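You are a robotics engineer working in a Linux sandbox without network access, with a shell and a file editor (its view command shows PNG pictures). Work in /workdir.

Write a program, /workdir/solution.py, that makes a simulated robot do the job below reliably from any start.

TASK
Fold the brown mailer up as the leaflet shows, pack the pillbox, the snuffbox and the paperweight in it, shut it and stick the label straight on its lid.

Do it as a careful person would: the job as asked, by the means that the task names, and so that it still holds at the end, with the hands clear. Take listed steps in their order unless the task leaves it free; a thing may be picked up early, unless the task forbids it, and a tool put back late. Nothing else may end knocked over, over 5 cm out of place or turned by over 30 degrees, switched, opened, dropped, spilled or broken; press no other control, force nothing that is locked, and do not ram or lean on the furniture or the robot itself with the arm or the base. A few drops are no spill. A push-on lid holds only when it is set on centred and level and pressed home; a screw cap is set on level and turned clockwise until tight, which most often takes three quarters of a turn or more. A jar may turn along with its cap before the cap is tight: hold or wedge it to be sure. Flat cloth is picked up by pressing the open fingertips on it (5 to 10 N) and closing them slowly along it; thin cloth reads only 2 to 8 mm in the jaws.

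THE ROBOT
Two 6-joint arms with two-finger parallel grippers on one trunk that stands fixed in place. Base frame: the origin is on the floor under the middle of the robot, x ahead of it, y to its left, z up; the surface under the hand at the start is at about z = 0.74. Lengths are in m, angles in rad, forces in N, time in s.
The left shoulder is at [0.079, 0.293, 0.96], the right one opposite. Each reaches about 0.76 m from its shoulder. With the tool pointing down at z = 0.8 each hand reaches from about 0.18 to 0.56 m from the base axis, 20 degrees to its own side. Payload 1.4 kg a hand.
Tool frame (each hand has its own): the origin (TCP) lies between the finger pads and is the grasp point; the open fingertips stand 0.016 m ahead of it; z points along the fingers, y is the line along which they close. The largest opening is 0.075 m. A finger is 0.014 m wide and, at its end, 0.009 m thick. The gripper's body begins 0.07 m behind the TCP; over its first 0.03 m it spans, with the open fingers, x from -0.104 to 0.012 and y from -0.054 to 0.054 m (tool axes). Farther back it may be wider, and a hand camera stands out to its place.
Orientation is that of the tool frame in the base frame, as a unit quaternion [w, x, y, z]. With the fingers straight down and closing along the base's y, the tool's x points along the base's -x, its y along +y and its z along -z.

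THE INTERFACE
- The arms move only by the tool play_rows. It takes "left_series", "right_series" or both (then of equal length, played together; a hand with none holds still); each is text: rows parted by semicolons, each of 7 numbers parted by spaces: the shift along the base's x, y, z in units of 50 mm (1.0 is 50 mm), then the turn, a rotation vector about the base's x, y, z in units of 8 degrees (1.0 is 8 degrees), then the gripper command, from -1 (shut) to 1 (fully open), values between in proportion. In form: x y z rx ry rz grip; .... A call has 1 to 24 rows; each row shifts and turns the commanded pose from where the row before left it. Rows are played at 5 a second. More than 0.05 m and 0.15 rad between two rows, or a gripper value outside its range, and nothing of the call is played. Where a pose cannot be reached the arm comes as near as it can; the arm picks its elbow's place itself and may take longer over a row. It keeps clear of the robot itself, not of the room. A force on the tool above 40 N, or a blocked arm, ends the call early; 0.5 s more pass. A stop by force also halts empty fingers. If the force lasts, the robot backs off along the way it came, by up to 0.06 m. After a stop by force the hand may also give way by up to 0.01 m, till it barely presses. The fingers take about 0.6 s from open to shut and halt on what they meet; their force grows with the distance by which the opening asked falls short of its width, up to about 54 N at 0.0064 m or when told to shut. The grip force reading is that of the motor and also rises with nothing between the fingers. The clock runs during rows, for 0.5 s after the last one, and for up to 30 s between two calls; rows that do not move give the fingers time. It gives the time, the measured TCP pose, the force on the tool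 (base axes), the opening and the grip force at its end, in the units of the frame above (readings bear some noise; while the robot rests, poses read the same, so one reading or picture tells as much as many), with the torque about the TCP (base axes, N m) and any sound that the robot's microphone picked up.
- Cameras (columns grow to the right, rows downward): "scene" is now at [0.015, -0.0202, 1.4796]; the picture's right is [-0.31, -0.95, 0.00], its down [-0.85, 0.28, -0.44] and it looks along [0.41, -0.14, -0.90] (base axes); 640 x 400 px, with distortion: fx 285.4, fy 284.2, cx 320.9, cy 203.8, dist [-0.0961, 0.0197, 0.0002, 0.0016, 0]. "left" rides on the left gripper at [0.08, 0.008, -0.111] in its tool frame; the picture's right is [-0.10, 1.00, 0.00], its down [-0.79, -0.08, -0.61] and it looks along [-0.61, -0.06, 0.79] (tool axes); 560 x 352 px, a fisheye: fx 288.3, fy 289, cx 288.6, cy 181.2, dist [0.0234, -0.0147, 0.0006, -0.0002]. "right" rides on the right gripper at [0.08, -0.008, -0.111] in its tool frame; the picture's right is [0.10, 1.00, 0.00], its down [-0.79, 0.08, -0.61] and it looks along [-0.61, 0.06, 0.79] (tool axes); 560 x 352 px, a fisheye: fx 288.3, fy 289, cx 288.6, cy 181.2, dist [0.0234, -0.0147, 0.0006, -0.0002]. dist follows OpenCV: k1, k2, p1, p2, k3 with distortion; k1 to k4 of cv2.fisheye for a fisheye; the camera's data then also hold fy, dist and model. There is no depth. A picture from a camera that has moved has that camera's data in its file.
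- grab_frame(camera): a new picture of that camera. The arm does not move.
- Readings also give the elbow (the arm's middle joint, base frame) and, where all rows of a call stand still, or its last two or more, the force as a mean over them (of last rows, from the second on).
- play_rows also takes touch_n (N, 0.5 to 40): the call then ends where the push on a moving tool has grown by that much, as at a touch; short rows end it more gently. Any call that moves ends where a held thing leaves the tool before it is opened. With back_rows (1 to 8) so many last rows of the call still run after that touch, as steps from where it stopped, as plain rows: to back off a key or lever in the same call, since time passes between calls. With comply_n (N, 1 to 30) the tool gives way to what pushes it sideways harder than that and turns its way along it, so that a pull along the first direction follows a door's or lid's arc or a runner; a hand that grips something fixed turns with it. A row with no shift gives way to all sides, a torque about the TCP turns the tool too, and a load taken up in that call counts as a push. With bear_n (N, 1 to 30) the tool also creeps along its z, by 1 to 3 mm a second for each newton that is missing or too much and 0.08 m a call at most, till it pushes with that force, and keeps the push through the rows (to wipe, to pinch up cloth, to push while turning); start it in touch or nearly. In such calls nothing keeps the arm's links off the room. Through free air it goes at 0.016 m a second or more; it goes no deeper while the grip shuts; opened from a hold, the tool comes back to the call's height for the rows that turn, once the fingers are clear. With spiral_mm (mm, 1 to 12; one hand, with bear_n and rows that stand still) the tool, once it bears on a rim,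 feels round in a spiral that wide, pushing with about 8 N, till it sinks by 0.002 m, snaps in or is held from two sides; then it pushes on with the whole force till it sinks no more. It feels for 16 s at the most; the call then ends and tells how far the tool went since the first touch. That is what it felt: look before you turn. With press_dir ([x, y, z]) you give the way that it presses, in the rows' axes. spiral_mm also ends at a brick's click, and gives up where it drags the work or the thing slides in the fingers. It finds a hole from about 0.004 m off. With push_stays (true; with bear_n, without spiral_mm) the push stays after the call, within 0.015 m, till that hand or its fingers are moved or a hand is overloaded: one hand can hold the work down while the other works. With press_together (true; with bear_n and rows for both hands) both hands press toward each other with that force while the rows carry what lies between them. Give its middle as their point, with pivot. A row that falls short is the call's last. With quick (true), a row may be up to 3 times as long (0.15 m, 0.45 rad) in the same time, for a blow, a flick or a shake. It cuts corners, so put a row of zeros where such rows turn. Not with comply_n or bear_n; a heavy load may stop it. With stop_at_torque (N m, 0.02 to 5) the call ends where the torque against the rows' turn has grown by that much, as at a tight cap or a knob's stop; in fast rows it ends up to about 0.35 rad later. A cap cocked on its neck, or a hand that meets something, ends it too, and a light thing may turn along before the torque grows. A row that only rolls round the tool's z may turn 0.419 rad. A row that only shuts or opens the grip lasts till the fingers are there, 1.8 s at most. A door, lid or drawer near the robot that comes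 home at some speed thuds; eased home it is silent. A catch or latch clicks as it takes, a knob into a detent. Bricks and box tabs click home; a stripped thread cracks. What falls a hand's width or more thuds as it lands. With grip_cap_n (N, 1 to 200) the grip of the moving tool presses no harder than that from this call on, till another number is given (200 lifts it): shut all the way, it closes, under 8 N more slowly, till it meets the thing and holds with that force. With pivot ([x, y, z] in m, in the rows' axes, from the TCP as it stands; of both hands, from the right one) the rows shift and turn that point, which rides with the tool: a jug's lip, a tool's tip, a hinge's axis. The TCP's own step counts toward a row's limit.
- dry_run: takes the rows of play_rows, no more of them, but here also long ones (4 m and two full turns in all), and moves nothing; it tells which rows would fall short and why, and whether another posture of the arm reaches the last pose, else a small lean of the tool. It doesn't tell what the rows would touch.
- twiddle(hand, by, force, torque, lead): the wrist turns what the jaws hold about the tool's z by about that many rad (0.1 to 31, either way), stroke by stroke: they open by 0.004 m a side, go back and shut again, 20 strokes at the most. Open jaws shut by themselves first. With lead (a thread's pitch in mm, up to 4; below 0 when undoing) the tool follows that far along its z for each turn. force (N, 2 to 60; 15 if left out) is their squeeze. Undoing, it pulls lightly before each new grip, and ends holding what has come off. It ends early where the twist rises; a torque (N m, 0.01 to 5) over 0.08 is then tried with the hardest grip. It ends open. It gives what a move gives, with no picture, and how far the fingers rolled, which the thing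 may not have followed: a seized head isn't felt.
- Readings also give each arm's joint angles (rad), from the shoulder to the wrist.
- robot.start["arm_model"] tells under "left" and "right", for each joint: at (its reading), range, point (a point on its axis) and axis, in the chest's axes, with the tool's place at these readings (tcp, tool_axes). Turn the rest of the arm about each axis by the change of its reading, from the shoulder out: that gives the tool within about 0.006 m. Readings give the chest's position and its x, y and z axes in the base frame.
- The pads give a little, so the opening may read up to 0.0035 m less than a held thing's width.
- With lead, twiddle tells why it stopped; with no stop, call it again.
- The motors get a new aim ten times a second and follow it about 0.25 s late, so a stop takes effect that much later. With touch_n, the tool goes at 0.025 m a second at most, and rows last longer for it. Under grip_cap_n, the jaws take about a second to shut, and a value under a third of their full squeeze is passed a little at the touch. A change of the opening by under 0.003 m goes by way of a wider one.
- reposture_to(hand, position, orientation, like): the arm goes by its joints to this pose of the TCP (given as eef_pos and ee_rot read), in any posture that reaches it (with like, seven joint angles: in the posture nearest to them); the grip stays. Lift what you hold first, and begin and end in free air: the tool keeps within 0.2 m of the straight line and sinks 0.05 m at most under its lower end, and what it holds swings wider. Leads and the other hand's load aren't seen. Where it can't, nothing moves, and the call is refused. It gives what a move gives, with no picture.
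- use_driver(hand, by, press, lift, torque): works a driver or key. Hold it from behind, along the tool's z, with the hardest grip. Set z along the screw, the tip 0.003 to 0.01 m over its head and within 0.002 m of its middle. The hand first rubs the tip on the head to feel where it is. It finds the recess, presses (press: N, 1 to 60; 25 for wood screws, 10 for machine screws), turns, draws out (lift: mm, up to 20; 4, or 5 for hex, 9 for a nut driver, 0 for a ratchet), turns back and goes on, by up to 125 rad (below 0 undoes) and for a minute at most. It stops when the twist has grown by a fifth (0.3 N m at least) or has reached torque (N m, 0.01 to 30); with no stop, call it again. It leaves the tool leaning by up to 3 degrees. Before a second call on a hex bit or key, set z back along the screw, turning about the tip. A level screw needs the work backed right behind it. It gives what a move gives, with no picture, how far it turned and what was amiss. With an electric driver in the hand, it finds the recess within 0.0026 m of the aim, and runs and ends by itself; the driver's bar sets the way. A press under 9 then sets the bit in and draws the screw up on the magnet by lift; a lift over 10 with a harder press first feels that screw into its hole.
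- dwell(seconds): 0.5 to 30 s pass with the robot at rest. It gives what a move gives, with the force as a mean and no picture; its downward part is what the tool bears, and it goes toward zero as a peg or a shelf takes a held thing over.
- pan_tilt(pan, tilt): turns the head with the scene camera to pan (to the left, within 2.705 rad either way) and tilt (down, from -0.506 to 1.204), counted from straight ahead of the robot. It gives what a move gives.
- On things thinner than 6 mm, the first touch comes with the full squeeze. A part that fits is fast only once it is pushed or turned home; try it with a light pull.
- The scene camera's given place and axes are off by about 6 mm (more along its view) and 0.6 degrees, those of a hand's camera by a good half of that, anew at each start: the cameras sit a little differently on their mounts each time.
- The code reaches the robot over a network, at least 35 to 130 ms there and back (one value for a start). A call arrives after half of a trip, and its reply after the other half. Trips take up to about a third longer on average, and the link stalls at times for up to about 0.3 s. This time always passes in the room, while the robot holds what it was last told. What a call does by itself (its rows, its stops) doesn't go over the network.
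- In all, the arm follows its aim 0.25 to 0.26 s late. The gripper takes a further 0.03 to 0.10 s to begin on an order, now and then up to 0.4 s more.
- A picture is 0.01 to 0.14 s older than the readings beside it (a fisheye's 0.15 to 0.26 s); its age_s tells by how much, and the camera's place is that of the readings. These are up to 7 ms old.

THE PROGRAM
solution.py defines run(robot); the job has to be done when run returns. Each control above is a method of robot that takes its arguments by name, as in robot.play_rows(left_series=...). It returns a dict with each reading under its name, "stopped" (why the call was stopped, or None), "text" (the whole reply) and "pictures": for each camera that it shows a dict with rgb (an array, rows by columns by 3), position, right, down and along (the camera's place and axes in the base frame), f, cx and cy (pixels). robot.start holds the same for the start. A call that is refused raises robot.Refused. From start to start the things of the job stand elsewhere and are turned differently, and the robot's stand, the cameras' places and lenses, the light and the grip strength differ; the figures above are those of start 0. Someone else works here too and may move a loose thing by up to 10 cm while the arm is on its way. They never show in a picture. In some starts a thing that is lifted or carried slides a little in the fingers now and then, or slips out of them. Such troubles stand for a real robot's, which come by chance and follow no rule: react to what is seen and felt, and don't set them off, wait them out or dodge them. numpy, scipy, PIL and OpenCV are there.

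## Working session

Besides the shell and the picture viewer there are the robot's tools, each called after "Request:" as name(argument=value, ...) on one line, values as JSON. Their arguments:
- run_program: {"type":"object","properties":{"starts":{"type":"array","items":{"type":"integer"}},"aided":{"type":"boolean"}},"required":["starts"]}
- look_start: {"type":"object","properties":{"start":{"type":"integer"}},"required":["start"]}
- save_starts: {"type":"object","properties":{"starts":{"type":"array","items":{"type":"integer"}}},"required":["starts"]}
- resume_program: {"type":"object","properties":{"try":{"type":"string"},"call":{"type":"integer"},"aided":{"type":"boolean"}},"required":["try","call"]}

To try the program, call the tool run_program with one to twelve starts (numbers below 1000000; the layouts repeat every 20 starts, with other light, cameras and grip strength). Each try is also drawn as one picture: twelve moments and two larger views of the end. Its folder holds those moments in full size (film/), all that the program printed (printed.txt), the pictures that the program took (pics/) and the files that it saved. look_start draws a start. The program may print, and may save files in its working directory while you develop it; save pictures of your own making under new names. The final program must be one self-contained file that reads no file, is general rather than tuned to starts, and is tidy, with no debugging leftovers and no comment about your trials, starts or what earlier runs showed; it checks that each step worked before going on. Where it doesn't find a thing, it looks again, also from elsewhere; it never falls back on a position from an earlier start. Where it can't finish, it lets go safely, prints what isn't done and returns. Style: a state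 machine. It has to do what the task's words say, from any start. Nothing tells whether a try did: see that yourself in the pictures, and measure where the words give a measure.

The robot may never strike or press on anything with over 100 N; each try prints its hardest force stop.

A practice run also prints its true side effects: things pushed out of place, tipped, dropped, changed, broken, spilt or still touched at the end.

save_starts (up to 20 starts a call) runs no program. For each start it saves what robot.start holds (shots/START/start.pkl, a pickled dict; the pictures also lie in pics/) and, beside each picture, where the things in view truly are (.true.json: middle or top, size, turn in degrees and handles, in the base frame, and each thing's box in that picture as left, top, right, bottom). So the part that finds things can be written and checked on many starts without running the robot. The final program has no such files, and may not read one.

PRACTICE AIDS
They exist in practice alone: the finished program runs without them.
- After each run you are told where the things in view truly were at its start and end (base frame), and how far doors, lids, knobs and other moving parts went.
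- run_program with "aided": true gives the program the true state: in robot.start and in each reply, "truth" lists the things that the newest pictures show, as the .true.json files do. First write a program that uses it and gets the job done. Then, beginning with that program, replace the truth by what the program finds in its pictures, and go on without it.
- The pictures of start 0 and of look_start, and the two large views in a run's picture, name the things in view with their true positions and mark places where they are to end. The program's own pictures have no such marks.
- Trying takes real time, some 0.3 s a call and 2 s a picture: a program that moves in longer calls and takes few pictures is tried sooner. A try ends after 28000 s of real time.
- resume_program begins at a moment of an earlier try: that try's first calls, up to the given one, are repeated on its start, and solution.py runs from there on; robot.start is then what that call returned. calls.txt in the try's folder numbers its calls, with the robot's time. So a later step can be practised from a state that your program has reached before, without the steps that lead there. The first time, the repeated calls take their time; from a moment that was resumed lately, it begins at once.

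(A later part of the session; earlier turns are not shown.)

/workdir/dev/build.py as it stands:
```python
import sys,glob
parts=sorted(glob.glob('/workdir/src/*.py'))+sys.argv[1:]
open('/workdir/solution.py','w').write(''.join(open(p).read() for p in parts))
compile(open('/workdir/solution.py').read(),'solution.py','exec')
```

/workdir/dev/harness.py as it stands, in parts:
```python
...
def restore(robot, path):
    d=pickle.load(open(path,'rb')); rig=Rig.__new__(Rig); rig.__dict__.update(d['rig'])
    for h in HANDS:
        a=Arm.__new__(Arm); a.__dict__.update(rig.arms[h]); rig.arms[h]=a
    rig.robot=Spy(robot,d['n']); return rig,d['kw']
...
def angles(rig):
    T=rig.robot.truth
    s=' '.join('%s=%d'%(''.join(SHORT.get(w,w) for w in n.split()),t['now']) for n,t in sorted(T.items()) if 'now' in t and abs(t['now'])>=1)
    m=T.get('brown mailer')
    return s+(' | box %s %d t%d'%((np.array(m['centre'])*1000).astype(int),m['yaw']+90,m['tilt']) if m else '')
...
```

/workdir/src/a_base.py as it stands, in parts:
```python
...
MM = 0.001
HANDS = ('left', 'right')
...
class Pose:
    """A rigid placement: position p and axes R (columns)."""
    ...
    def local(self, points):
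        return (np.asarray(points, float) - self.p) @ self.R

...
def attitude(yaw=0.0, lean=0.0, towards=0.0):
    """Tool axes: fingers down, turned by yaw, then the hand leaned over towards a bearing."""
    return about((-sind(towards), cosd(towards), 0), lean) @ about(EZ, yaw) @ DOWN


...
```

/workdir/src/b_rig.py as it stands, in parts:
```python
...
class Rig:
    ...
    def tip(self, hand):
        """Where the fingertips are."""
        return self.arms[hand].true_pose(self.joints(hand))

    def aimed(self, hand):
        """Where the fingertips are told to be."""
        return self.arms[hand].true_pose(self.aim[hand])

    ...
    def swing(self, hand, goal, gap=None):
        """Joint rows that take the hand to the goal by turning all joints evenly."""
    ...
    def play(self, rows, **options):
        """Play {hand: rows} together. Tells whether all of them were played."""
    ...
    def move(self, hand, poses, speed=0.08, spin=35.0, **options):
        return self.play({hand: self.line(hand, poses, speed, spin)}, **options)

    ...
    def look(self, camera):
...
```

View /workdir/v/mosaic.png

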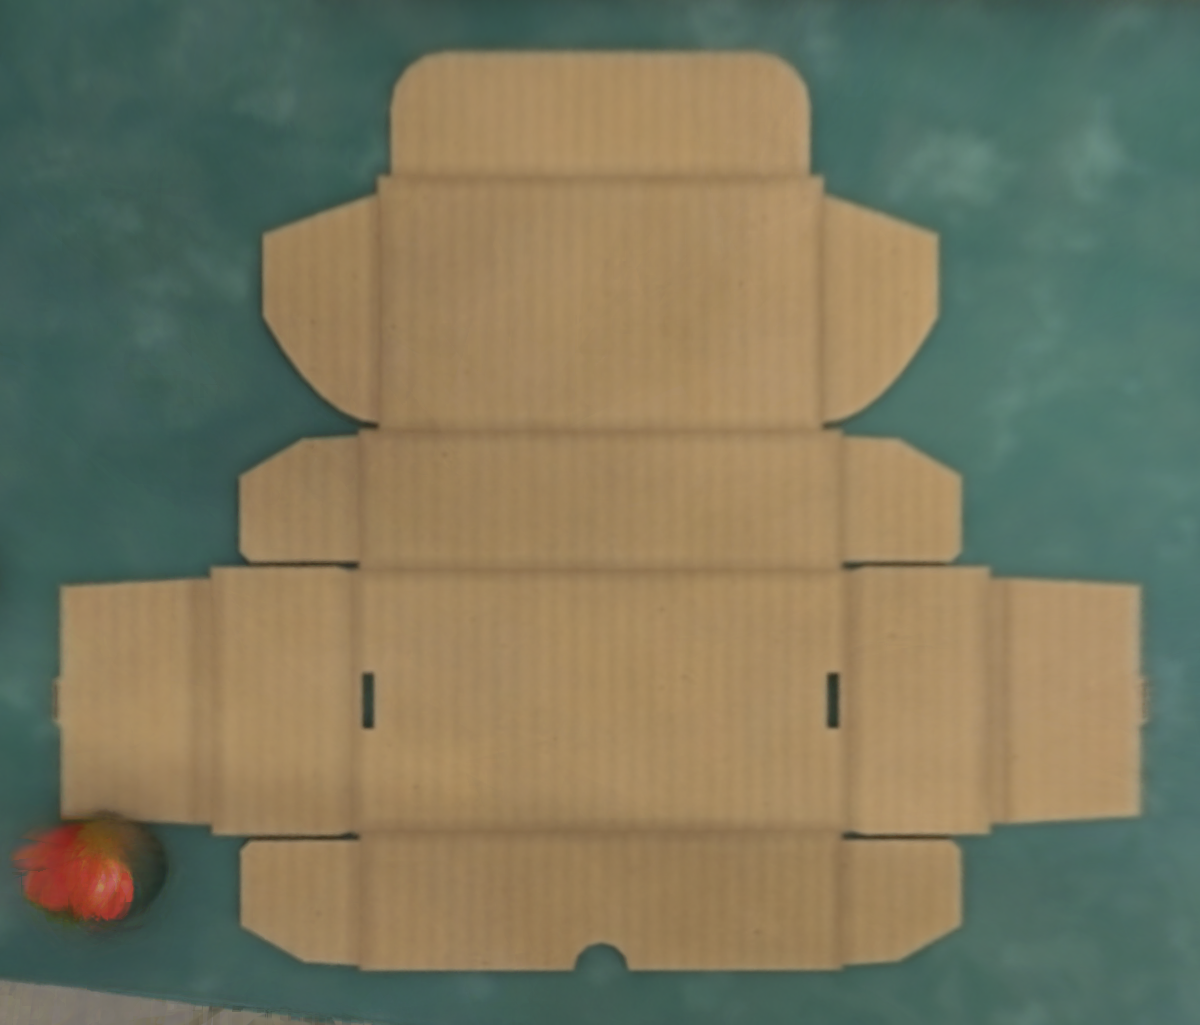

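```bash
cd /workdir && ls runs/007_start16 runs/007_start16/pics runs/007_start16/film; cat runs/007_start16/printed.txt | tail -30; python3 -c "
import json
d=json.load(open('shots/16/pics/000_scene.true.json'))
for t in (d if isinstance(d,list) else d.get('things',d)): print(t)
"
```

```text
runs/007_start16:
cal.pkl
calls.txt
film
film.png
pics
printed.txt
solution.py

runs/007_start16/film:
00_0s.png
01_2s.png
02_16s.png
03_21s.png
04_27s.png
05_39s.png
06_45s.png
07_57s.png
08_63s.png
09_68s.png
10_75s.png
11_75s.png

runs/007_start16/pics:
000_left.json
000_left.png
000_right.json
000_right.png
000_scene.json
000_scene.png
002_scene.json
002_scene.png
005_left.json
005_left.png
009_left.json
009_left.png
012_left.json
012_left.png
016_left.json
016_left.png
019_left.json
019_left.png
023_left.json
023_left.png
027_left.json
027_left.png
031_left.json
031_left.png
036_right.json
036_right.png
040_right.json
040_right.png
043_right.json
043_right.png
047_right.json
047_right.png
051_right.json
051_right.png
054_right.json
054_right.png
058_right.json
058_right.png
062_right.json
062_right.png
065_scene.json
065_scene.png
left (0, 0, 0, 0.3) [ 1.1 -0.7 -1.3 23.3 -6.9 16.1]
left (45, 25, -90, 0.27) [ 0.7 -1.1 -1.1  0.5 -2.6 -2.4]
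left (90, 0, 0, 0.29) [ 1.3  1.6 -0.5 -4.5 -2.9  3.9]
left (70, 30, 180, 0.25) [-0.  -0.5  1.1  3.7 -0.5  2.2]
left (0, 30, -90, 0.25) [-0.7 -0.2 -0.   0.5  0.  -1.9]
left (-60, 30, -120, 0.26) [ 0.7  1.4  0.3 -1.  -1.6  1.4]
left (-70, 10, -90, 0.28) [-0.2 -0.6  0.2  2.1  1.1  1.3]
left (20, 15, 150, 0.27) [-0.6 -0.1  0.1  2.3  0.3  2.7]
[-0.1  0.7  0.8 -3.1 -0.1  2.3] [0.5 0.8 1.2 0.2 0.9 0.8 0.4 0.8] [  3.4  -2.8  -4.    3.3 -10.9   1.9  -3.3  -9.4   8.2  13.3  12.2  14.3   1.   -0.2   0.9   0.    3.3  -0.1]
right (0, 0, 0, 0.3) [ -4.9   2.6   2.3 -26.9 -39.6  50.7]
right (45, 25, -90, 0.27) [-1.7 -4.9 -1.9  5.1 -6.4  1.2]
right (90, 0, 0, 0.29) [ 0.4 -2.8  0.4  2.8 -5.8 -3.6]
right (70, 30, 180, 0.25) [-0.8 -0.1 -1.7 -2.5 -2.  -0.5]
right (0, 30, -90, 0.25) [-0.7  0.6  0.6 -3.9 -0.7  1.6]
right (-60, 30, -120, 0.26) [ 0.7 -0.1 -0.3 -2.7 -0.5 -3.7]
right (-70, 10, -90, 0.28) [ 1.1  0.7  0.3 -2.8  1.4 -2.2]
right (20, 15, 150, 0.27) [ 0.   0.6 -0.1 -1.6 -0.7 -2.4]
[ 2.2  2.  -6.   3.9 -1.  -7. ] [0.6 1.1 0.9 0.5 1.4 0.6 0.7 0.8] [  1.2   1.8   1.2  -1.2  -7.7   5.3   9.4  -8.2  16.7 -25.3  32.7 -29.2   1.   -0.4   1.9   1.4  -0.9  -0.2]
CHECKPOINT cal call 53
['src', 'NOTES.md', 'shots', 'solution.py', 'dev', 'v', 'pics', 'start0', 'runs']
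{'name': 'brown mailer', 'centre': [0.369, -0.034, 0.741], 'size': [0.196, 0.103, 0.003], 'yaw': -101.0, 'tilt': 0, 'foot_top_z': [0.74, 0.743], 'box': [293, 196, 369, 239]}
{'name': 'pillbox', 'centre': [0.295, 0.306, 0.751], 'size': [0.04, 0.04, 0.022], 'yaw': -124.0, 'tilt': 0, 'foot_top_z': [0.74, 0.762], 'box': [194, 241, 212, 258]}
{'name': 'brown mailer inside', 'top': [0.373, -0.035, 0.743], 'size': [0.152, 0.076], 'yaw': -101.0}
{'name': 'snuffbox', 'centre': [0.502, 0.289, 0.751], 'size': [0.034, 0.05, 0.022], 'yaw': -43.0, 'tilt': 0, 'foot_top_z': [0.74, 0.762]}
{'name': 'paperweight', 'centre': [0.364, 0.264, 0.751], 'size': [0.038, 0.038, 0.023], 'yaw': -109.0, 'tilt': 0, 'foot_top_z': [0.74, 0.763], 'box': [213, 218, 229, 232]}
{'name': 'label', 'centre': [0.346, -0.382, 0.815], 'size': [0.05, 0.075, 0.0], 'yaw': -68.0, 'tilt': 0, 'foot_top_z': [0.815, 0.816], 'box': [454, 189, 487, 220]}
{'name': 'label feeder', 'centre': [0.388, -0.365, 0.777], 'size': [0.12, 0.118, 0.075], 'yaw': -68.0, 'tilt': 0, 'foot_top_z': [0.74, 0.815], 'box': [420, 166, 489, 227]}
{'name': 'brown mailer left front ear', 'centre': [0.316, 0.096, 0.741], 'handles': [[0.323, 0.112, 0.741]], 'moves': 'turns', 'axis': [0.98, -0.2, 0.0], 'pivot': [0.31, 0.075, 0.741], 'now': -0.0, 'shut_open': [90.0, 0.0], 'box': [273, 230, 294, 249]}
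{'name': 'brown mailer left inner wall', 'centre': [0.406, 0.149, 0.741], 'handles': [[0.41, 0.168, 0.741]], 'moves': 'turns', 'axis': [0.98, -0.2, 0.0], 'pivot': [0.401, 0.123, 0.741], 'now': -0.0, 'shut_open': [90.0, 0.0], 'box': [251, 194, 277, 227]}
{'name': 'brown mailer left wall top', 'centre': [0.4, 0.12, 0.741], 'moves': 'turns', 'axis': [0.98, -0.2, 0.0], 'pivot': [0.399, 0.117, 0.741], 'now': -0.0, 'shut_open': [90.0, 0.0], 'box': [270, 195, 280, 227]}
{'name': 'brown mailer left outer wall', 'centre': [0.394, 0.09, 0.741], 'moves': 'turns', 'axis': [0.98, -0.2, 0.0], 'pivot': [0.389, 0.063, 0.741], 'now': -0.0, 'shut_open': [90.0, 0.0], 'box': [272, 194, 299, 231]}
{'name': 'brown mailer front wall', 'centre': [0.292, -0.018, 0.741], 'moves': 'turns', 'axis': [0.2, 0.98, 0.0], 'pivot': [0.319, -0.024, 0.741], 'now': 0.0, 'shut_open': [90.0, 0.0], 'box': [289, 231, 366, 260]}
{'name': 'brown mailer left back ear', 'centre': [0.469, 0.066, 0.741], 'handles': [[0.468, 0.084, 0.741]], 'moves': 'turns', 'axis': [0.98, -0.2, 0.0], 'pivot': [0.466, 0.044, 0.741], 'now': 0.0, 'shut_open': [90.0, 0.0], 'box': [284, 180, 303, 196]}
{'name': 'brown mailer right inner wall', 'centre': [0.333, -0.217, 0.741], 'handles': [[0.329, -0.236, 0.741]], 'moves': 'turns', 'axis': [-0.98, 0.2, 0.0], 'pivot': [0.338, -0.191, 0.741], 'now': 0.0, 'shut_open': [90.0, 0.0], 'box': [390, 208, 412, 243]}
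{'name': 'brown mailer back wall', 'centre': [0.447, -0.049, 0.741], 'moves': 'turns', 'axis': [-0.2, -0.98, 0.0], 'pivot': [0.42, -0.044, 0.741], 'now': -0.0, 'shut_open': [90.0, 0.0], 'box': [300, 180, 370, 204]}
{'name': 'brown mailer right wall top', 'centre': [0.339, -0.188, 0.741], 'moves': 'turns', 'axis': [-0.98, 0.2, 0.0], 'pivot': [0.339, -0.184, 0.741], 'now': -0.0, 'shut_open': [90.0, 0.0], 'box': [388, 208, 392, 241]}
```

```bash
cd /workdir && ls v; python3 -c "
from PIL import Image
a=Image.open('runs/002_start0/pics/026_right.png').rotate(180).resize((1400,880),Image.LANCZOS); a.save('v/leaf_a.png')
a=Image.open('runs/007_start16/pics/065_scene.png').resize((1280,800),Image.LANCZOS); a.save('v/sc.png')
"
```

```text
a.png
m0.png
m12.png
m16.png
m4.png
m8.png
mosaic.png
s0.png
```

View /workdir/v/leaf_a.png

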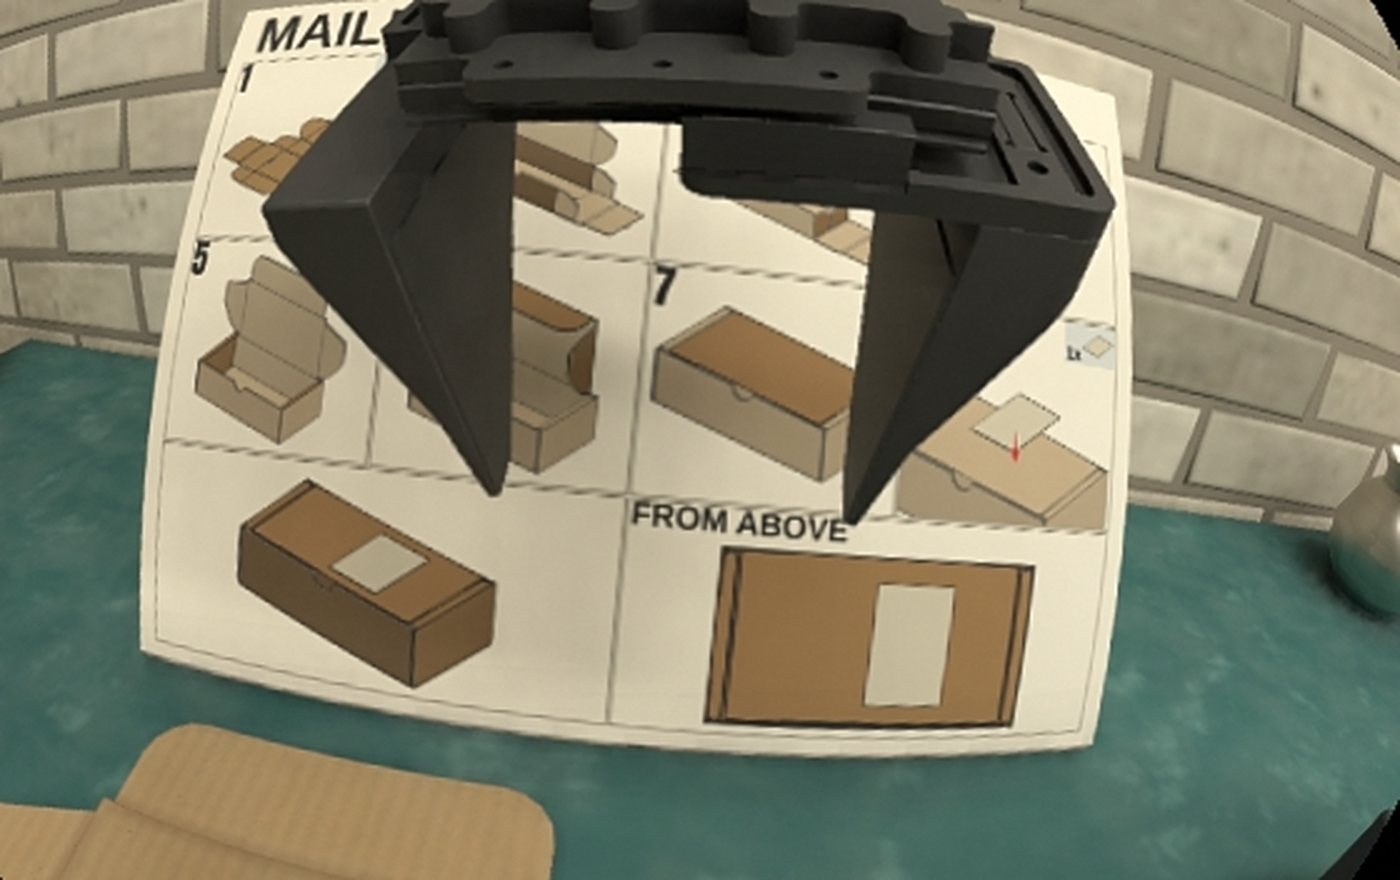

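View /workdir/runs/007_start16/film.png

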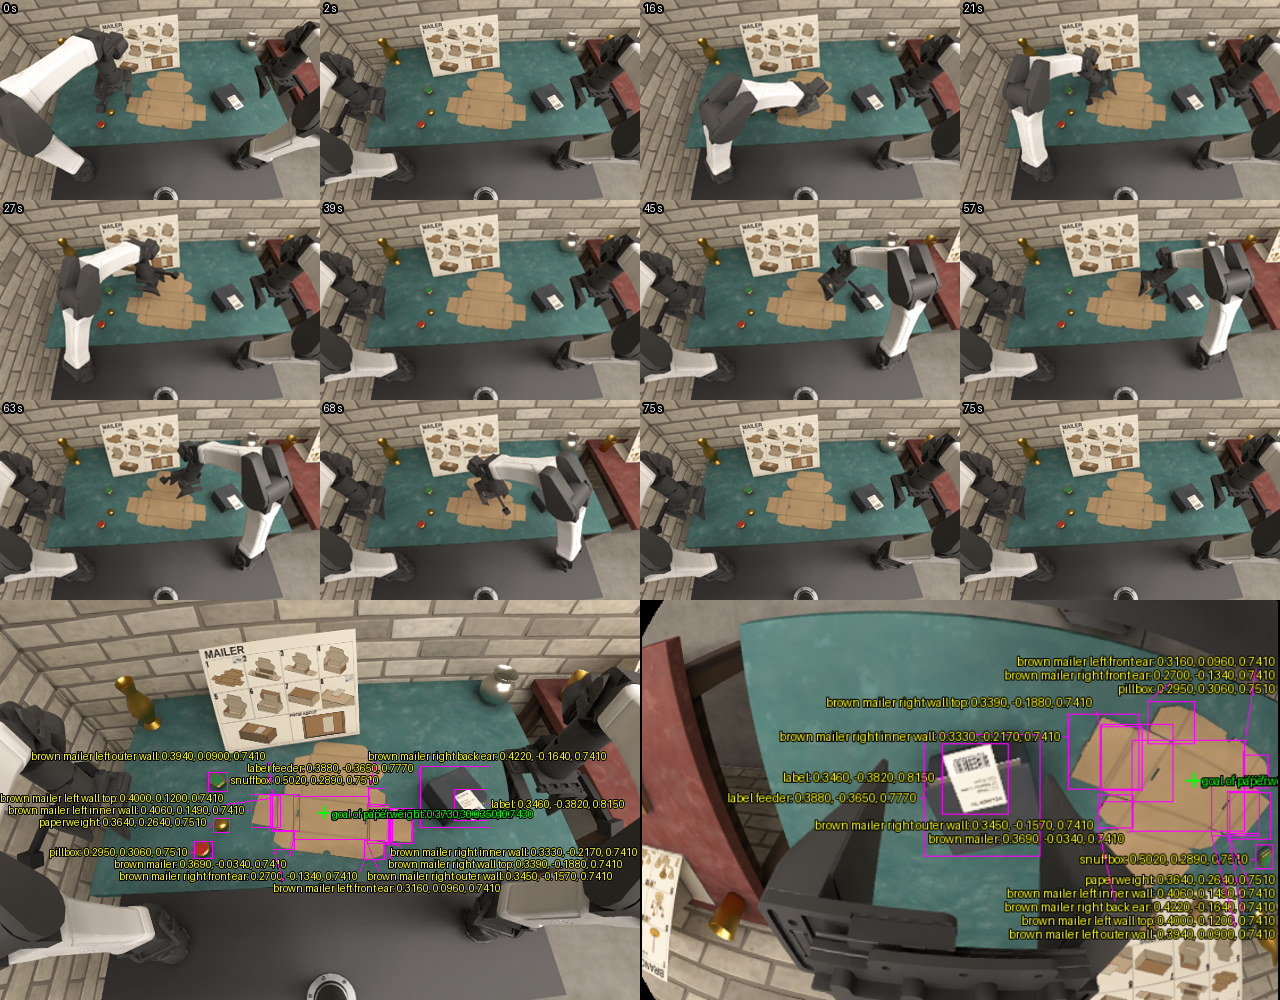

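```bash
cd /workdir && cat >> dev/harness.py <<'EOF'
def BP(box,u,v,z,yaw=0,lean=0,towards=0):
    return box*Pose(np.array([u,v,z])*MM,attitude(yaw,lean,towards))
def rep(rig,box,tag,hands=HANDS,look=False):
    if look: rig.look('scene')
    print(tag,*['%s %s d%s F%s'%(h[0],box.local(rig.tip(h).p)*1000,(rig.aimed(h).p-rig.tip(h).p)@box.R*1000,np.array(rig.reply[h+'_wrist_force'])@box.R) for h in hands],'|',angles(rig))
EOF
cat > dev/e1.py <<'EOF'
def run(robot):
    rig,kw=restore(robot,'/workdir/runs/007_start16/cal.pkl'); box=kw['box']
    L=lambda u,v,z: BP(box,u,v,z,0,25,90)
    rig.play({'left':rig.swing('left',L(20,50,80),0)})
    rig.move('left',[L(20,50,12)])
    for z in (8,6,4,2,0,-2,-4,-6):
        rig.move('left',[L(20,50,z)]); rep(rig,box,'L z%d'%z,['left'])
    R=lambda u,v,z: BP(box,u,v,z,90,30,220)
    rig.play({'right':rig.swing('right',R(-125,-45,80),0)})
    rig.move('right',[R(-125,-45,12)])
    for z in (8,6,4,2,0,-2):
        rig.move('right',[R(-125,-45,z)]); rep(rig,box,'R z%d'%z,['right'])
    rig.look('scene')
    for u in (-116,-112,-108,-104,-100):
        rig.move('right',[R(u,-45,0)]); rep(rig,box,'R u%d'%u,['right'])
    for u,z in ((-100,3),(-100,6),(-100,9),(-99,12),(-95,16),(-85,24),(-70,30)):
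        rig.move('right',[R(u,-45,z)]); rep(rig,box,'R u%d z%d'%(u,z),['right'])
    rep(rig,box,'end',look=True)
EOF
python3 dev/build.py dev/harness.py dev/e1.py
```

```text
(no output)
```

Request:
resume_program(try="007_start16", call=53, aided=true)

```text
start 16: the program ran to its end; ended at 106 s after 32 calls; force stops 0; side effects: parcel box is still touched; picture: runs/008_start16/film.png
truly, at the start (base frame, m): brown mailer middle [0.369, -0.034, 0.741], turned -101.0 degrees; pillbox middle [0.295, 0.306, 0.751], turned -124.0 degrees; brown mailer inside top [0.373, -0.035, 0.743], turned -101.0 degrees; snuffbox middle [0.502, 0.289, 0.751], turned -43.0 degrees; paperweight middle [0.364, 0.264, 0.751], turned -109.0 degrees; label middle [0.346, -0.382, 0.815], turned -68.0 degrees; label feeder middle [0.388, -0.365, 0.777], turned -68.0 degrees; brown mailer left front ear middle [0.316, 0.096, 0.741], turned to -0.0 degrees (shut 90.0, open 0.0); brown mailer left inner wall middle [0.406, 0.149, 0.741], turned to -0.0 degrees (shut 90.0, open 0.0); brown mailer left wall top middle [0.4, 0.12, 0.741], turned to -0.0 degrees (shut 90.0, open 0.0); brown mailer left outer wall middle [0.394, 0.09, 0.741], turned to -0.0 degrees (shut 90.0, open 0.0); brown mailer front wall middle [0.292, -0.018, 0.741], turned to 0.0 degrees (shut 90.0, open 0.0); brown mailer left back ear middle [0.469, 0.066, 0.741], turned to 0.0 degrees (shut 90.0, open 0.0); brown mailer right inner wall middle [0.333, -0.217, 0.741], turned to 0.0 degrees (shut 90.0, open 0.0); brown mailer back wall middle [0.447, -0.049, 0.741], turned to -0.0 degrees (shut 90.0, open 0.0); brown mailer right wall top middle [0.339, -0.188, 0.741], turned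 to -0.0 degrees (shut 90.0, open 0.0)
truly, at the end (base frame, m): brown mailer middle [0.369, -0.034, 0.741], turned -101.0 degrees; pillbox middle [0.295, 0.306, 0.751], turned -124.0 degrees; brown mailer inside top [0.373, -0.035, 0.743], turned -101.0 degrees; snuffbox middle [0.502, 0.289, 0.751], turned -43.0 degrees; paperweight middle [0.364, 0.264, 0.751], turned -109.0 degrees; label middle [0.346, -0.382, 0.815], turned -68.0 degrees; brown mailer front wall middle [0.292, -0.018, 0.742], turned to 0.0 degrees (shut 90.0, open 0.0); brown mailer left outer wall middle [0.394, 0.09, 0.741], turned to 0.0 degrees (shut 90.0, open 0.0); brown mailer right front ear middle [0.27, -0.134, 0.742], turned to -0.0 degrees (shut 90.0, open 0.0); brown mailer back wall middle [0.447, -0.049, 0.741], turned to 0.0 degrees (shut 90.0, open 0.0); brown mailer left back ear middle [0.469, 0.066, 0.741], turned to 0.0 degrees (shut 90.0, open 0.0); brown mailer left wall top middle [0.4, 0.12, 0.742], turned to -0.0 degrees (shut 90.0, open 0.0); brown mailer right outer wall middle [0.345, -0.157, 0.741], turned to 0.0 degrees (shut 90.0, open 0.0); brown mailer left front ear middle [0.316, 0.096, 0.741], turned to 0.0 degrees (shut 90.0, open 0.0); brown mailer left inner wall middle [0.406, 0.149, 0.742], turned to -0.0 degrees (shut 90.0, open 0.0); brown mailer right wall top middle [0.339, -0.188, 0.742], turned to -0.0 degrees (shut 90.0, open 0.0)
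truly, parts that move: brown mailer left front ear turns from 90 (shut) to 0 (open) degrees: -0 at the start, -0 to -0 on the way, 0 at the end; brown mailer left inner wall turns from 90 (shut) to 0 (open) degrees: -0 at the start, -0 to -0 on the way, -0 at the end; brown mailer left wall top turns from 90 (shut) to 0 (open) degrees: -0 at the start, -0 to -0 on the way, -0 at the end; brown mailer left outer wall turns from 90 (shut) to 0 (open) degrees: -0 at the start, -0 to -0 on the way, 0 at the end; brown mailer front wall turns from 90 (shut) to 0 (open) degrees: 0 at the start, 0 to 0 on the way, 0 at the end; brown mailer left back ear turns from 90 (shut) to 0 (open) degrees: 0 at the start, 0 to 0 on the way, 0 at the end; brown mailer right inner wall turns from 90 (shut) to 0 (open) degrees: 0 at the start, 0 to 0 on the way, 0 at the end; brown mailer back wall turns from 90 (shut) to 0 (open) degrees: -0 at the start, -0 to -0 on the way, 0 at the end
   [call 74] None ["right hand out of reach, approached as far as the arm can: row 1 (row 1: the arm would meet the robot's body; short by 0.014 m and 0.017 rad)"]
R u-112 r [-115.   -51.    54.3] d[0. 0. 0.] F[0.7 0.6 0.4] |  | box [369 -34 741] -11 t0
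   [call 75] None ["right hand out of reach, approached as far as the arm can: row 1 (row 1: the arm would meet the robot's body; short by 0.013 m and 0.017 rad)"]
R u-108 r [-115.   -51.    54.3] d[0. 0. 0.] F[0.2 0.4 0.1] |  | box [369 -34 741] -11 t0
   [call 76] None ["right hand out of reach, approached as far as the arm can: row 1 (row 1: the arm would meet the robot's body; short by 0.014 m and 0.017 rad)"]
R u-104 r [-114.8  -50.9   53.8] d[0. 0. 0.] F[-0.6 -0.3  0.3] |  | box [369 -34 741] -11 t0
   [call 77] None ["right hand out of reach, approached as far as the arm can: row 1 (row 1: the arm would meet the robot's body; short by 0.014 m and 0.017 rad)"]
R u-100 r [-114.8  -50.9   53.8] d[0. 0. 0.] F[ 0.3 -0.9 -0.4] |  | box [369 -34 741] -11 t0
   [call 78] None ["right hand out of reach, approached as far as the arm can: row 1 (row 1: the arm would meet the robot's body; short by 0.014 m and 0.017 rad)"]
R u-100 z3 r [-114.9  -51.    53.8] d[0. 0. 0.] F[ 0.1 -0.4  0.5] |  | box [369 -34 741] -11 t0
   [call 79] None ["right hand out of reach, approached as far as the arm can: row 1 (row 1: the arm would meet the robot's body; short by 0.013 m and 0.017 rad)"]
R u-100 z6 r [-114.9  -51.    53.7] d[0. 0. 0.] F[-0.7 -0.3  0.3] |  | box [369 -34 741] -11 t0
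   [call 80] None ["right hand out of reach, approached as far as the arm can: row 1 (row 1: the arm would meet the robot's body; short by 0.016 m and 0.017 rad)"]
R u-100 z9 r [-114.9  -51.    53.7] d[0. 0. 0.] F[ 0.9 -0.1  0. ] |  | box [369 -34 741] -11 t0
   [call 81] None ["right hand out of reach, approached as far as the arm can: row 1 (row 1: the arm would meet the robot's body; short by 0.015 m and 0.017 rad)"]
R u-99 z12 r [-114.9  -51.1   53.7] d[0. 0. 0.] F[-1.  -0.1  1.3] |  | box [369 -34 741] -11 t0
R u-95 z16 r [-94.7 -43.7  16.5] d[-0.3 -1.3 -0.5] F[-0.2  0.6 -0.1] |  | box [369 -34 741] -11 t0
R u-85 z24 r [-85.9 -47.9  20. ] d[0.9 2.9 4. ] F[-0.4  1.4 -1. ] |  | box [369 -34 741] -11 t0
R u-70 z30 r [-70.8 -47.2  25.8] d[0.8 2.2 4.2] F[-0.2  0.5 -0.3] |  | box [369 -34 741] -11 t0
end l [22.1 49.2  4.8] d[ -2.1   0.8 -10.8] F[-0.5  0.8  3.2] r [-70.8 -47.2  25.8] d[0.8 2.2 4.2] F[-0.2  0.5 -0.3] |  | box [369 -34 741] -11 t0
```

```bash
cd /workdir && head -30 runs/008_start16/printed.txt | cut -c1-220
```

```text
L z8 l [21.1 48.9 11. ] d[-1.1  1.1 -3. ] F[-3.1  0.9  1.8] |  | box [369 -34 741] -11 t0
L z6 l [22.  49.8  9.7] d[-2.   0.3 -3.7] F[-0.4  0.4  0.2] |  | box [369 -34 741] -11 t0
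L z4 l [22.2 51.1  7.5] d[-2.2 -1.1 -3.5] F[1.  0.3 0. ] |  | box [369 -34 741] -11 t0
L z2 l [22.2 49.7  5.7] d[-2.2  0.3 -3.6] F[0.1 0.3 0.2] |  | box [369 -34 741] -11 t0
L z0 l [22.4 50.   5.5] d[-2.4 -0.  -5.5] F[ 0.7 -0.2  1.2] |  | box [369 -34 741] -11 t0
L z-2 l [22.2 49.6  5.2] d[-2.2  0.4 -7.1] F[0.  0.4 2.6] |  | box [369 -34 741] -11 t0
L z-4 l [21.9 49.   4.6] d[-1.9  1.  -8.6] F[-1.6  1.8  3.4] |  | box [369 -34 741] -11 t0
L z-6 l [22.3 49.8  4.8] d[ -2.3   0.2 -10.8] F[-0.2  1.7  4.7] |  | box [369 -34 741] -11 t0
   [call 64] None ["right hand out of reach, approached as far as the arm can: row 12 (row 12: the arm would meet the robot's body; short by 0.022 m and 0.07 rad)"]
   [call 65] None ["right hand out of reach, approached as far as the arm can: row 3 (row 3: the arm would meet the robot's body; short by 0.014 m and 0.017 rad)"]
   [call 66] None ["right hand out of reach, approached as far as the arm can: row 1 (row 1: the arm would meet the robot's body; short by 0.012 m and 0.017 rad)"]
R z8 r [-114.8  -50.8   54.5] d[0. 0. 0.] F[ 0.3 -0.3 -0.1] |  | box [369 -34 741] -11 t0
   [call 67] None ["right hand out of reach, approached as far as the arm can: row 1 (row 1: the arm would meet the robot's body; short by 0.013 m and 0.017 rad)"]
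R z6 r [-114.8  -50.8   54.4] d[0. 0. 0.] F[-0.   0.2  0.1] |  | box [369 -34 741] -11 t0
   [call 68] None ["right hand out of reach, approached as far as the arm can: row 1 (row 1: the arm would meet the robot's body; short by 0.013 m and 0.017 rad)"]
R z4 r [-114.8  -50.8   54.4] d[0. 0. 0.] F[ 0.4 -0.3 -0.1] |  | box [369 -34 741] -11 t0
   [call 69] None ["right hand out of reach, approached as far as the arm can: row 1 (row 1: the arm would meet the robot's body; short by 0.014 m and 0.017 rad)"]
R z2 r [-114.9  -50.9   54.4] d[0. 0. 0.] F[ 0.1 -1.1  0.7] |  | box [369 -34 741] -11 t0
   [call 70] None ["right hand out of reach, approached as far as the arm can: row 1 (row 1: the arm would meet the robot's body; short by 0.014 m and 0.017 rad)"]
R z0 r [-114.9  -50.9   54.4] d[0. 0. 0.] F[-0.2 -0.4 -0.2] |  | box [369 -34 741] -11 t0
   [call 71] None ["right hand out of reach, approached as far as the arm can: row 1 (row 1: the arm would meet the robot's body; short by 0.015 m and 0.017 rad)"]
R z-2 r [-114.9  -50.9   54.4] d[0. 0. 0.] F[ 0.7 -0.3  0.4] |  | box [369 -34 741] -11 t0
   [call 73] None ["right hand out of reach, approached as far as the arm can: row 1 (row 1: the arm would meet the robot's body; short by 0.014 m and 0.017 rad)"]
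R u-116 r [-114.9  -50.9   54.4] d[0. 0. 0.] F[0.1 0.  0.3] |  | box [369 -34 741] -11 t0
   [call 74] None ["right hand out of reach, approached as far as the arm can: row 1 (row 1: the arm would meet the robot's body; short by 0.014 m and 0.017 rad)"]
R u-112 r [-115.   -51.    54.3] d[0. 0. 0.] F[0.7 0.6 0.4] |  | box [369 -34 741] -11 t0
   [call 75] None ["right hand out of reach, approached as far as the arm can: row 1 (row 1: the arm would meet the robot's body; short by 0.013 m and 0.017 rad)"]
R u-108 r [-115.   -51.    54.3] d[0. 0. 0.] F[0.2 0.4 0.1] |  | box [369 -34 741] -11 t0
   [call 76] None ["right hand out of reach, approached as far as the arm can: row 1 (row 1: the arm would meet the robot's body; short by 0.014 m and 0.017 rad)"]
R u-104 r [-114.8  -50.9   53.8] d[0. 0. 0.] F[-0.6 -0.3  0.3] |  | box [369 -34 741] -11 t0
```

View /workdir/runs/008_start16/film/08_98s.png

```text
The path /workdir/runs/008_start16/film/08_98s.png does not exist. Please provide a valid path.
```

```bash
cd /workdir
cat > dev/e1.py <<'EOF'
def run(robot):
    rig,kw=restore(robot,'/workdir/runs/007_start16/cal.pkl'); box=kw['box']
    L=lambda u,v,z: BP(box,u,v,z,0,25,90)
    rig.play({'left':rig.swing('left',L(20,50,80),0)})
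    rig.move('left',[L(20,50,12),L(20,50,-15)]); rep(rig,box,'L')
    R=lambda u,v,z: BP(box,u,v,z,90,20,270)
    if not rig.play({'right':rig.swing('right',R(-125,-45,80),0)}): return
    if not rig.move('right',[R(-125,-45,12)]): return
    for z in (4,0,-4,-6):
        rig.move('right',[R(-125,-45,z)]); rep(rig,box,'R z%d'%z,['right'])
    rig.look('scene')
    for u in (-116,-112,-108,-104,-100,-96):
        rig.move('right',[R(u,-45,-3)]); rep(rig,box,'R u%d'%u,['right'])
    for u,z in ((-96,0),(-96,3),(-96,6),(-96,9),(-96,12),(-95,16),(-85,24),(-70,30)):
        rig.move('right',[R(u,-45,z)]); rep(rig,box,'R u%d z%d'%(u,z),['right'])
    rep(rig,box,'end',look=True)
EOF
python3 dev/build.py dev/harness.py dev/e1.py
```

```text
(no output)
```

Request:
resume_program(try="007_start16", call=53, aided=true)

```text
start 16: the program ran to its end; ended at 99 s after 24 calls; force stops 0; side effects: parcel box is still touched; picture: runs/009_start16/film.png
truly, at the start (base frame, m): brown mailer middle [0.369, -0.034, 0.741], turned -101.0 degrees; pillbox middle [0.295, 0.306, 0.751], turned -124.0 degrees; brown mailer inside top [0.373, -0.035, 0.743], turned -101.0 degrees; snuffbox middle [0.502, 0.289, 0.751], turned -43.0 degrees; paperweight middle [0.364, 0.264, 0.751], turned -109.0 degrees; label middle [0.346, -0.382, 0.815], turned -68.0 degrees; label feeder middle [0.388, -0.365, 0.777], turned -68.0 degrees; brown mailer left front ear middle [0.316, 0.096, 0.741], turned to -0.0 degrees (shut 90.0, open 0.0); brown mailer left inner wall middle [0.406, 0.149, 0.741], turned to -0.0 degrees (shut 90.0, open 0.0); brown mailer left wall top middle [0.4, 0.12, 0.741], turned to -0.0 degrees (shut 90.0, open 0.0); brown mailer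 left outer wall middle [0.394, 0.09, 0.741], turned to -0.0 degrees (shut 90.0, open 0.0); brown mailer front wall middle [0.292, -0.018, 0.741], turned to 0.0 degrees (shut 90.0, open 0.0); brown mailer left back ear middle [0.469, 0.066, 0.741], turned to 0.0 degrees (shut 90.0, open 0.0); brown mailer right inner wall middle [0.333, -0.217, 0.741], turned to 0.0 degrees (shut 90.0, open 0.0); brown mailer back wall middle [0.447, -0.049, 0.741], turned to -0.0 degrees (shut 90.0, open 0.0); brown mailer right wall top middle [0.339, -0.188, 0.741], turned to -0.0 degrees (shut 90.0, open 0.0)
truly, at the end (base frame, m): brown mailer middle [0.373, -0.036, 0.741], turned -100.0 degrees; pillbox middle [0.295, 0.306, 0.751], turned -124.0 degrees; brown mailer inside top [0.376, -0.037, 0.743], turned -100.0 degrees; snuffbox middle [0.502, 0.289, 0.751], turned -43.0 degrees; paperweight middle [0.364, 0.264, 0.751], turned -109.0 degrees; label middle [0.346, -0.382, 0.815], turned -68.0 degrees; brown mailer front wall middle [0.295, -0.023, 0.742], turned to 1.4 degrees (shut 90.0, open 0.0); brown mailer left outer wall middle [0.394, 0.088, 0.741], turned to 0.0 degrees (shut 90.0, open 0.0); brown mailer back wall middle [0.451, -0.05, 0.742], turned to 0.0 degrees (shut 90.0, open 0.0); brown mailer right front ear middle [0.276, -0.139, 0.742], turned to 0.0 degrees (shut 90.0, open 0.0); brown mailer left back ear middle [0.469, 0.066, 0.742], turned to 0.0 degrees (shut 90.0, open 0.0); brown mailer left wall top middle [0.399, 0.118, 0.742], turned to -0.0 degrees (shut 90.0, open 0.0); brown mailer left front ear middle [0.316, 0.092, 0.742], turned to 0.0 degrees (shut 90.0, open 0.0); brown mailer right outer wall middle [0.351, -0.16, 0.742], turned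 to 0.0 degrees (shut 90.0, open 0.0); brown mailer left inner wall middle [0.404, 0.148, 0.742], turned to -0.0 degrees (shut 90.0, open 0.0); brown mailer right wall top middle [0.346, -0.191, 0.742], turned to -0.0 degrees (shut 90.0, open 0.0)
truly, parts that move: brown mailer left front ear turns from 90 (shut) to 0 (open) degrees: -0 at the start, -0 to -0 on the way, 0 at the end; brown mailer left inner wall turns from 90 (shut) to 0 (open) degrees: -0 at the start, -0 to -0 on the way, -0 at the end; brown mailer left wall top turns from 90 (shut) to 0 (open) degrees: -0 at the start, -0 to -0 on the way, -0 at the end; brown mailer left outer wall turns from 90 (shut) to 0 (open) degrees: -0 at the start, -0 to -0 on the way, 0 at the end; brown mailer front wall turns from 90 (shut) to 0 (open) degrees: 0 at the start, 0 to 1.4 on the way, 1.4 at the end; brown mailer left back ear turns from 90 (shut) to 0 (open) degrees: 0 at the start, 0 to 0 on the way, 0 at the end; brown mailer right inner wall turns from 90 (shut) to 0 (open) degrees: 0 at the start, 0 to 0 on the way, 0 at the end; brown mailer back wall turns from 90 (shut) to 0 (open) degrees: -0 at the start, -0 to -0 on the way, 0 at the end
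L l [22.5 48.5  3.9] d[ -2.5   1.5 -18.9] F[-2.3  2.9  7.5] r [ -55.6 -384.5  229.4] d[-1.2  0.6  0.6] F[ 0.4 -0.1  0.1] |  | box [369 -34 741] -11 t0
R z4 r [-124.4  -44.2    5.4] d[-0.6 -0.8 -1.4] F[-0.1 -0.2  0.7] |  | box [369 -34 741] -11 t0
R z0 r [-124.1  -44.3    1.2] d[-0.9 -0.7 -1.2] F[-1.   0.9  0.4] |  | box [369 -34 741] -11 t0
R z-4 r [-124.   -44.1   -0. ] d[-1.  -0.9 -4. ] F[ 0.  -2.8  5.7] |  | box [369 -34 741] -11 t0
R z-6 r [-123.9  -44.2   -0.1] d[-1.1 -0.8 -5.9] F[ 0.2 -1.6  6.7] |  | box [369 -34 741] -11 t0
R u-116 r [-122.2  -44.8    0.2] d[ 6.2 -0.2 -3.2] F[-2.1 -0.5  4.6] |  | box [369 -34 741] -11 t0
R u-112 r [-122.   -44.8    0.1] d[10.  -0.2 -3.1] F[-2.8 -1.3  4.7] |  | box [369 -34 741] -11 t0
R u-108 r [-121.7  -44.9    0.2] d[13.7 -0.1 -3.2] F[-3.2 -0.8  3.6] |  | box [369 -34 741] -11 t0
R u-104 r [-121.2  -44.8    0.3] d[17.2 -0.2 -3.3] F[-4.2 -1.1  4.8] |  | box [369 -34 741] -11 t0
R u-100 r [-121.1  -44.6    0.4] d[21.1 -0.4 -3.4] F[-4.4  0.1  3.6] |  | box [369 -34 741] -11 t0
R u-96 r [-109.4  -46.5    0.6] d[13.4  1.5 -3.6] F[-2.4 -1.7  2.6] |  | box [370 -34 741] -11 t0
R u-96 z0 r [-109.5  -46.7    0.4] d[13.5  1.7 -0.4] F[-1.1 -0.   3.3] |  | box [370 -35 741] -11 t0
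R u-96 z3 r [-109.4  -46.5    0.7] d[13.4  1.5  2.3] F[-2.2 -0.4 -0.8] |  | box [370 -35 741] -11 t0
R u-96 z6 r [-107.8  -48.4    1.4] d[11.8  3.4  4.6] F[-0.8  0.3 -0.5] |  | box [371 -35 741] -10 t0
R u-96 z9 r [-106.9  -49.5    3.6] d[10.9  4.5  5.4] F[-0.5  0.6 -2.4] | F=1 | box [372 -36 741] -10 t0
R u-96 z12 r [-102.5  -48.     8.6] d[6.5 3.  3.4] F[ 0.5 -0.  -0.7] | F=1 | box [373 -36 741] -10 t0
R u-95 z16 r [-99.2 -45.4  12.6] d[4.2 0.4 3.4] F[-0.3  1.3 -0.9] | F=1 | box [373 -36 741] -10 t0
R u-85 z24 r [-88.1 -46.3  20.9] d[3.1 1.3 3.1] F[-0.8 -0.6 -0.5] | F=1 | box [373 -36 741] -10 t0
R u-70 z30 r [-71.2 -44.6  29.4] d[ 1.2 -0.4  0.6] F[-1.  -0.1 -0.8] | F=1 | box [373 -36 741] -10 t0
end l [24.1 47.4  4. ] d[ -4.1   2.6 -19. ] F[-1.6  1.   5.7] r [-71.2 -44.6  29.4] d[ 1.2 -0.4  0.6] F[-1.  -0.1 -0.8] | F=1 | box [373 -36 741] -10 t0
```

```bash
cd /workdir && cat > dev/e1.py <<'EOF'
def run(robot):
    rig,kw=restore(robot,'/workdir/runs/007_start16/cal.pkl'); box=kw['box']
    L=lambda u,v,z: BP(box,u,v,z,0,25,90)
    rig.play({'left':rig.swing('left',L(20,30,80),0)})
    rig.move('left',[L(20,30,12),L(20,30,-45)]); rep(rig,box,'L')
    R=lambda u,v,z: BP(box,u,v,z,90,20,270)
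    if not rig.play({'right':rig.swing('right',R(-116,-35,80),0)}): return
    if not rig.move('right',[R(-116,-35,12),R(-116,-35,-2)]): return
    rep(rig,box,'R',['right'])
    rig.look('scene')
    for u in (-105,-95,-85):
        rig.move('right',[R(u,-35,-1)]); rep(rig,box,'R u%d'%u,['right'])
    for u,z in ((-85,3),(-85,6),(-85,9),(-85,12),(-85,16),(-83,22),(-80,28),(-75,34)):
        rig.move('right',[R(u,-35,z)]); rep(rig,box,'R u%d z%d'%(u,z),['right'])
    rig.move('right',[R(-125,-35,rig.tip('right').p[2]*1000-740)]); 
    rep(rig,box,'end',look=True)
EOF
python3 dev/build.py dev/harness.py dev/e1.py
```

```text
(no output)
```

Request:
resume_program(try="007_start16", call=53, aided=true)

```text
start 16: the program ran to its end; ended at 96 s after 18 calls; force stops 0; side effects: parcel box is still touched; picture: runs/010_start16/film.png
truly, at the start (base frame, m): brown mailer middle [0.369, -0.034, 0.741], turned -101.0 degrees; pillbox middle [0.295, 0.306, 0.751], turned -124.0 degrees; brown mailer inside top [0.373, -0.035, 0.743], turned -101.0 degrees; snuffbox middle [0.502, 0.289, 0.751], turned -43.0 degrees; paperweight middle [0.364, 0.264, 0.751], turned -109.0 degrees; label middle [0.346, -0.382, 0.815], turned -68.0 degrees; label feeder middle [0.388, -0.365, 0.777], turned -68.0 degrees; brown mailer left front ear middle [0.316, 0.096, 0.741], turned to -0.0 degrees (shut 90.0, open 0.0); brown mailer left inner wall middle [0.406, 0.149, 0.741], turned to -0.0 degrees (shut 90.0, open 0.0); brown mailer left wall top middle [0.4, 0.12, 0.741], turned to -0.0 degrees (shut 90.0, open 0.0); brown mailer left outer wall middle [0.394, 0.09, 0.741], turned to -0.0 degrees (shut 90.0, open 0.0); brown mailer front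 wall middle [0.292, -0.018, 0.741], turned to 0.0 degrees (shut 90.0, open 0.0); brown mailer left back ear middle [0.469, 0.066, 0.741], turned to 0.0 degrees (shut 90.0, open 0.0); brown mailer right inner wall middle [0.333, -0.217, 0.741], turned to 0.0 degrees (shut 90.0, open 0.0); brown mailer back wall middle [0.447, -0.049, 0.741], turned to -0.0 degrees (shut 90.0, open 0.0); brown mailer right wall top middle [0.339, -0.188, 0.741], turned to -0.0 degrees (shut 90.0, open 0.0)
truly, at the end (base frame, m): brown mailer middle [0.374, -0.041, 0.741], turned -100.0 degrees; pillbox middle [0.295, 0.306, 0.751], turned -124.0 degrees; brown mailer inside top [0.378, -0.041, 0.743], turned -100.0 degrees; snuffbox middle [0.502, 0.289, 0.751], turned -43.0 degrees; paperweight middle [0.364, 0.264, 0.751], turned -109.0 degrees; label middle [0.346, -0.382, 0.815], turned -68.0 degrees; brown mailer back wall middle [0.453, -0.054, 0.742], turned to 0.1 degrees (shut 90.0, open 0.0); brown mailer front wall middle [0.297, -0.028, 0.742], turned to 0.7 degrees (shut 90.0, open 0.0); brown mailer left outer wall middle [0.395, 0.084, 0.742], turned to 0.1 degrees (shut 90.0, open 0.0); brown mailer left back ear middle [0.471, 0.062, 0.742], turned to 0.0 degrees (shut 90.0, open 0.0); brown mailer right front ear middle [0.278, -0.143, 0.742], turned to 0.0 degrees (shut 90.0, open 0.0); brown mailer left wall top middle [0.401, 0.114, 0.742], turned to -0.0 degrees (shut 90.0, open 0.0); brown mailer left front ear middle [0.317, 0.088, 0.742], turned to 0.0 degrees (shut 90.0, open 0.0); brown mailer lid middle [0.529, -0.067, 0.742], turned to -0.0 degrees (shut 90.0, open 0.0); brown mailer left inner wall middle [0.406, 0.144, 0.742], turned to -0.0 degrees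 (shut 90.0, open 0.0); brown mailer left lid wing middle [0.547, 0.039, 0.742], turned to -0.0 degrees (shut 90.0, open 0.0)
truly, parts that move: brown mailer left front ear turns from 90 (shut) to 0 (open) degrees: -0 at the start, -0 to -0 on the way, 0 at the end; brown mailer left inner wall turns from 90 (shut) to 0 (open) degrees: -0 at the start, -0 to -0 on the way, -0 at the end; brown mailer left wall top turns from 90 (shut) to 0 (open) degrees: -0 at the start, -0 to -0 on the way, -0 at the end; brown mailer left outer wall turns from 90 (shut) to 0 (open) degrees: -0 at the start, -0 to 0.1 on the way, 0.1 at the end; brown mailer front wall turns from 90 (shut) to 0 (open) degrees: 0 at the start, 0 to 4.2 on the way, 0.7 at the end; brown mailer left back ear turns from 90 (shut) to 0 (open) degrees: 0 at the start, 0 to 0 on the way, 0 at the end; brown mailer right inner wall turns from 90 (shut) to 0 (open) degrees: 0 at the start, 0 to 0 on the way, 0 at the end; brown mailer back wall turns from 90 (shut) to 0 (open) degrees: -0 at the start, -0 to 0.1 on the way, 0.1 at the end
L l [22.7 27.6  1.3] d[ -2.7   2.4 -46.3] F[-3.2  7.7 17.1] r [ -55.6 -384.5  229.3] d[-1.2  0.6  0.7] F[ 0.2 -0.1  0. ] |  | box [370 -35 741] -11 t0
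R r [-115.8  -33.8    0.5] d[-0.2 -1.2 -2.5] F[-1.3 -0.2  2.1] |  | box [370 -35 741] -11 t0
R u-105 r [-112.5  -34.9    0.4] d[ 7.5 -0.1 -1.4] F[-2.5 -1.   3.3] |  | box [370 -36 741] -11 t0
R u-95 r [-109.6  -35.4    0.3] d[14.6  0.4 -1.3] F[-4.1 -0.9  2.7] |  | box [370 -36 741] -11 t0
R u-85 r [-108.3  -35.8    0.5] d[23.3  0.8 -1.5] F[-2.8 -0.3  1.5] |  | box [371 -36 741] -11 t0
R u-85 z3 r [-106.2  -37.     1. ] d[21.2  2.   2. ] F[-2.7  0.4 -0.1] |  | box [372 -38 741] -11 t0
R u-85 z6 r [-105.8  -38.     1.3] d[20.8  3.   4.7] F[-1.8 -0.6 -1.2] |  | box [372 -38 741] -10 t0
R u-85 z9 r [-104.1  -39.8    3.2] d[19.1  4.8  5.8] F[-2.9 -0.2  0. ] | F=1 | box [374 -40 741] -10 t0
R u-85 z12 r [-103.7  -40.     5.6] d[18.7  5.   6.4] F[-1.5 -0.4 -1.2] | F=4 | box [374 -40 741] -10 t0
R u-85 z16 r [-96.5 -39.4  11.1] d[11.5  4.4  4.9] F[ 0.2  1.  -1.3] |  | box [374 -41 741] -10 t0
R u-83 z22 r [-86.3 -34.3  19.5] d[ 3.3 -0.7  2.5] F[-0.6 -0.9 -0.4] |  | box [374 -41 741] -10 t0
R u-80 z28 r [-83.6 -35.3  25.3] d[3.6 0.3 2.7] F[-0.4 -0.1 -0.5] |  | box [374 -41 741] -10 t0
R u-75 z34 r [-78.3 -35.7  30.8] d[3.3 0.7 3.2] F[-0.1  0.7 -0.2] |  | box [374 -41 741] -10 t0
end l [27.1 23.9  1.4] d[ -7.1   6.1 -46.4] F[-1.5  4.8 16.1] r [-125.6  -35.1   28.8] d[0.6 0.1 2. ] F[0.3 1.  0.8] |  | box [374 -41 741] -10 t0
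```

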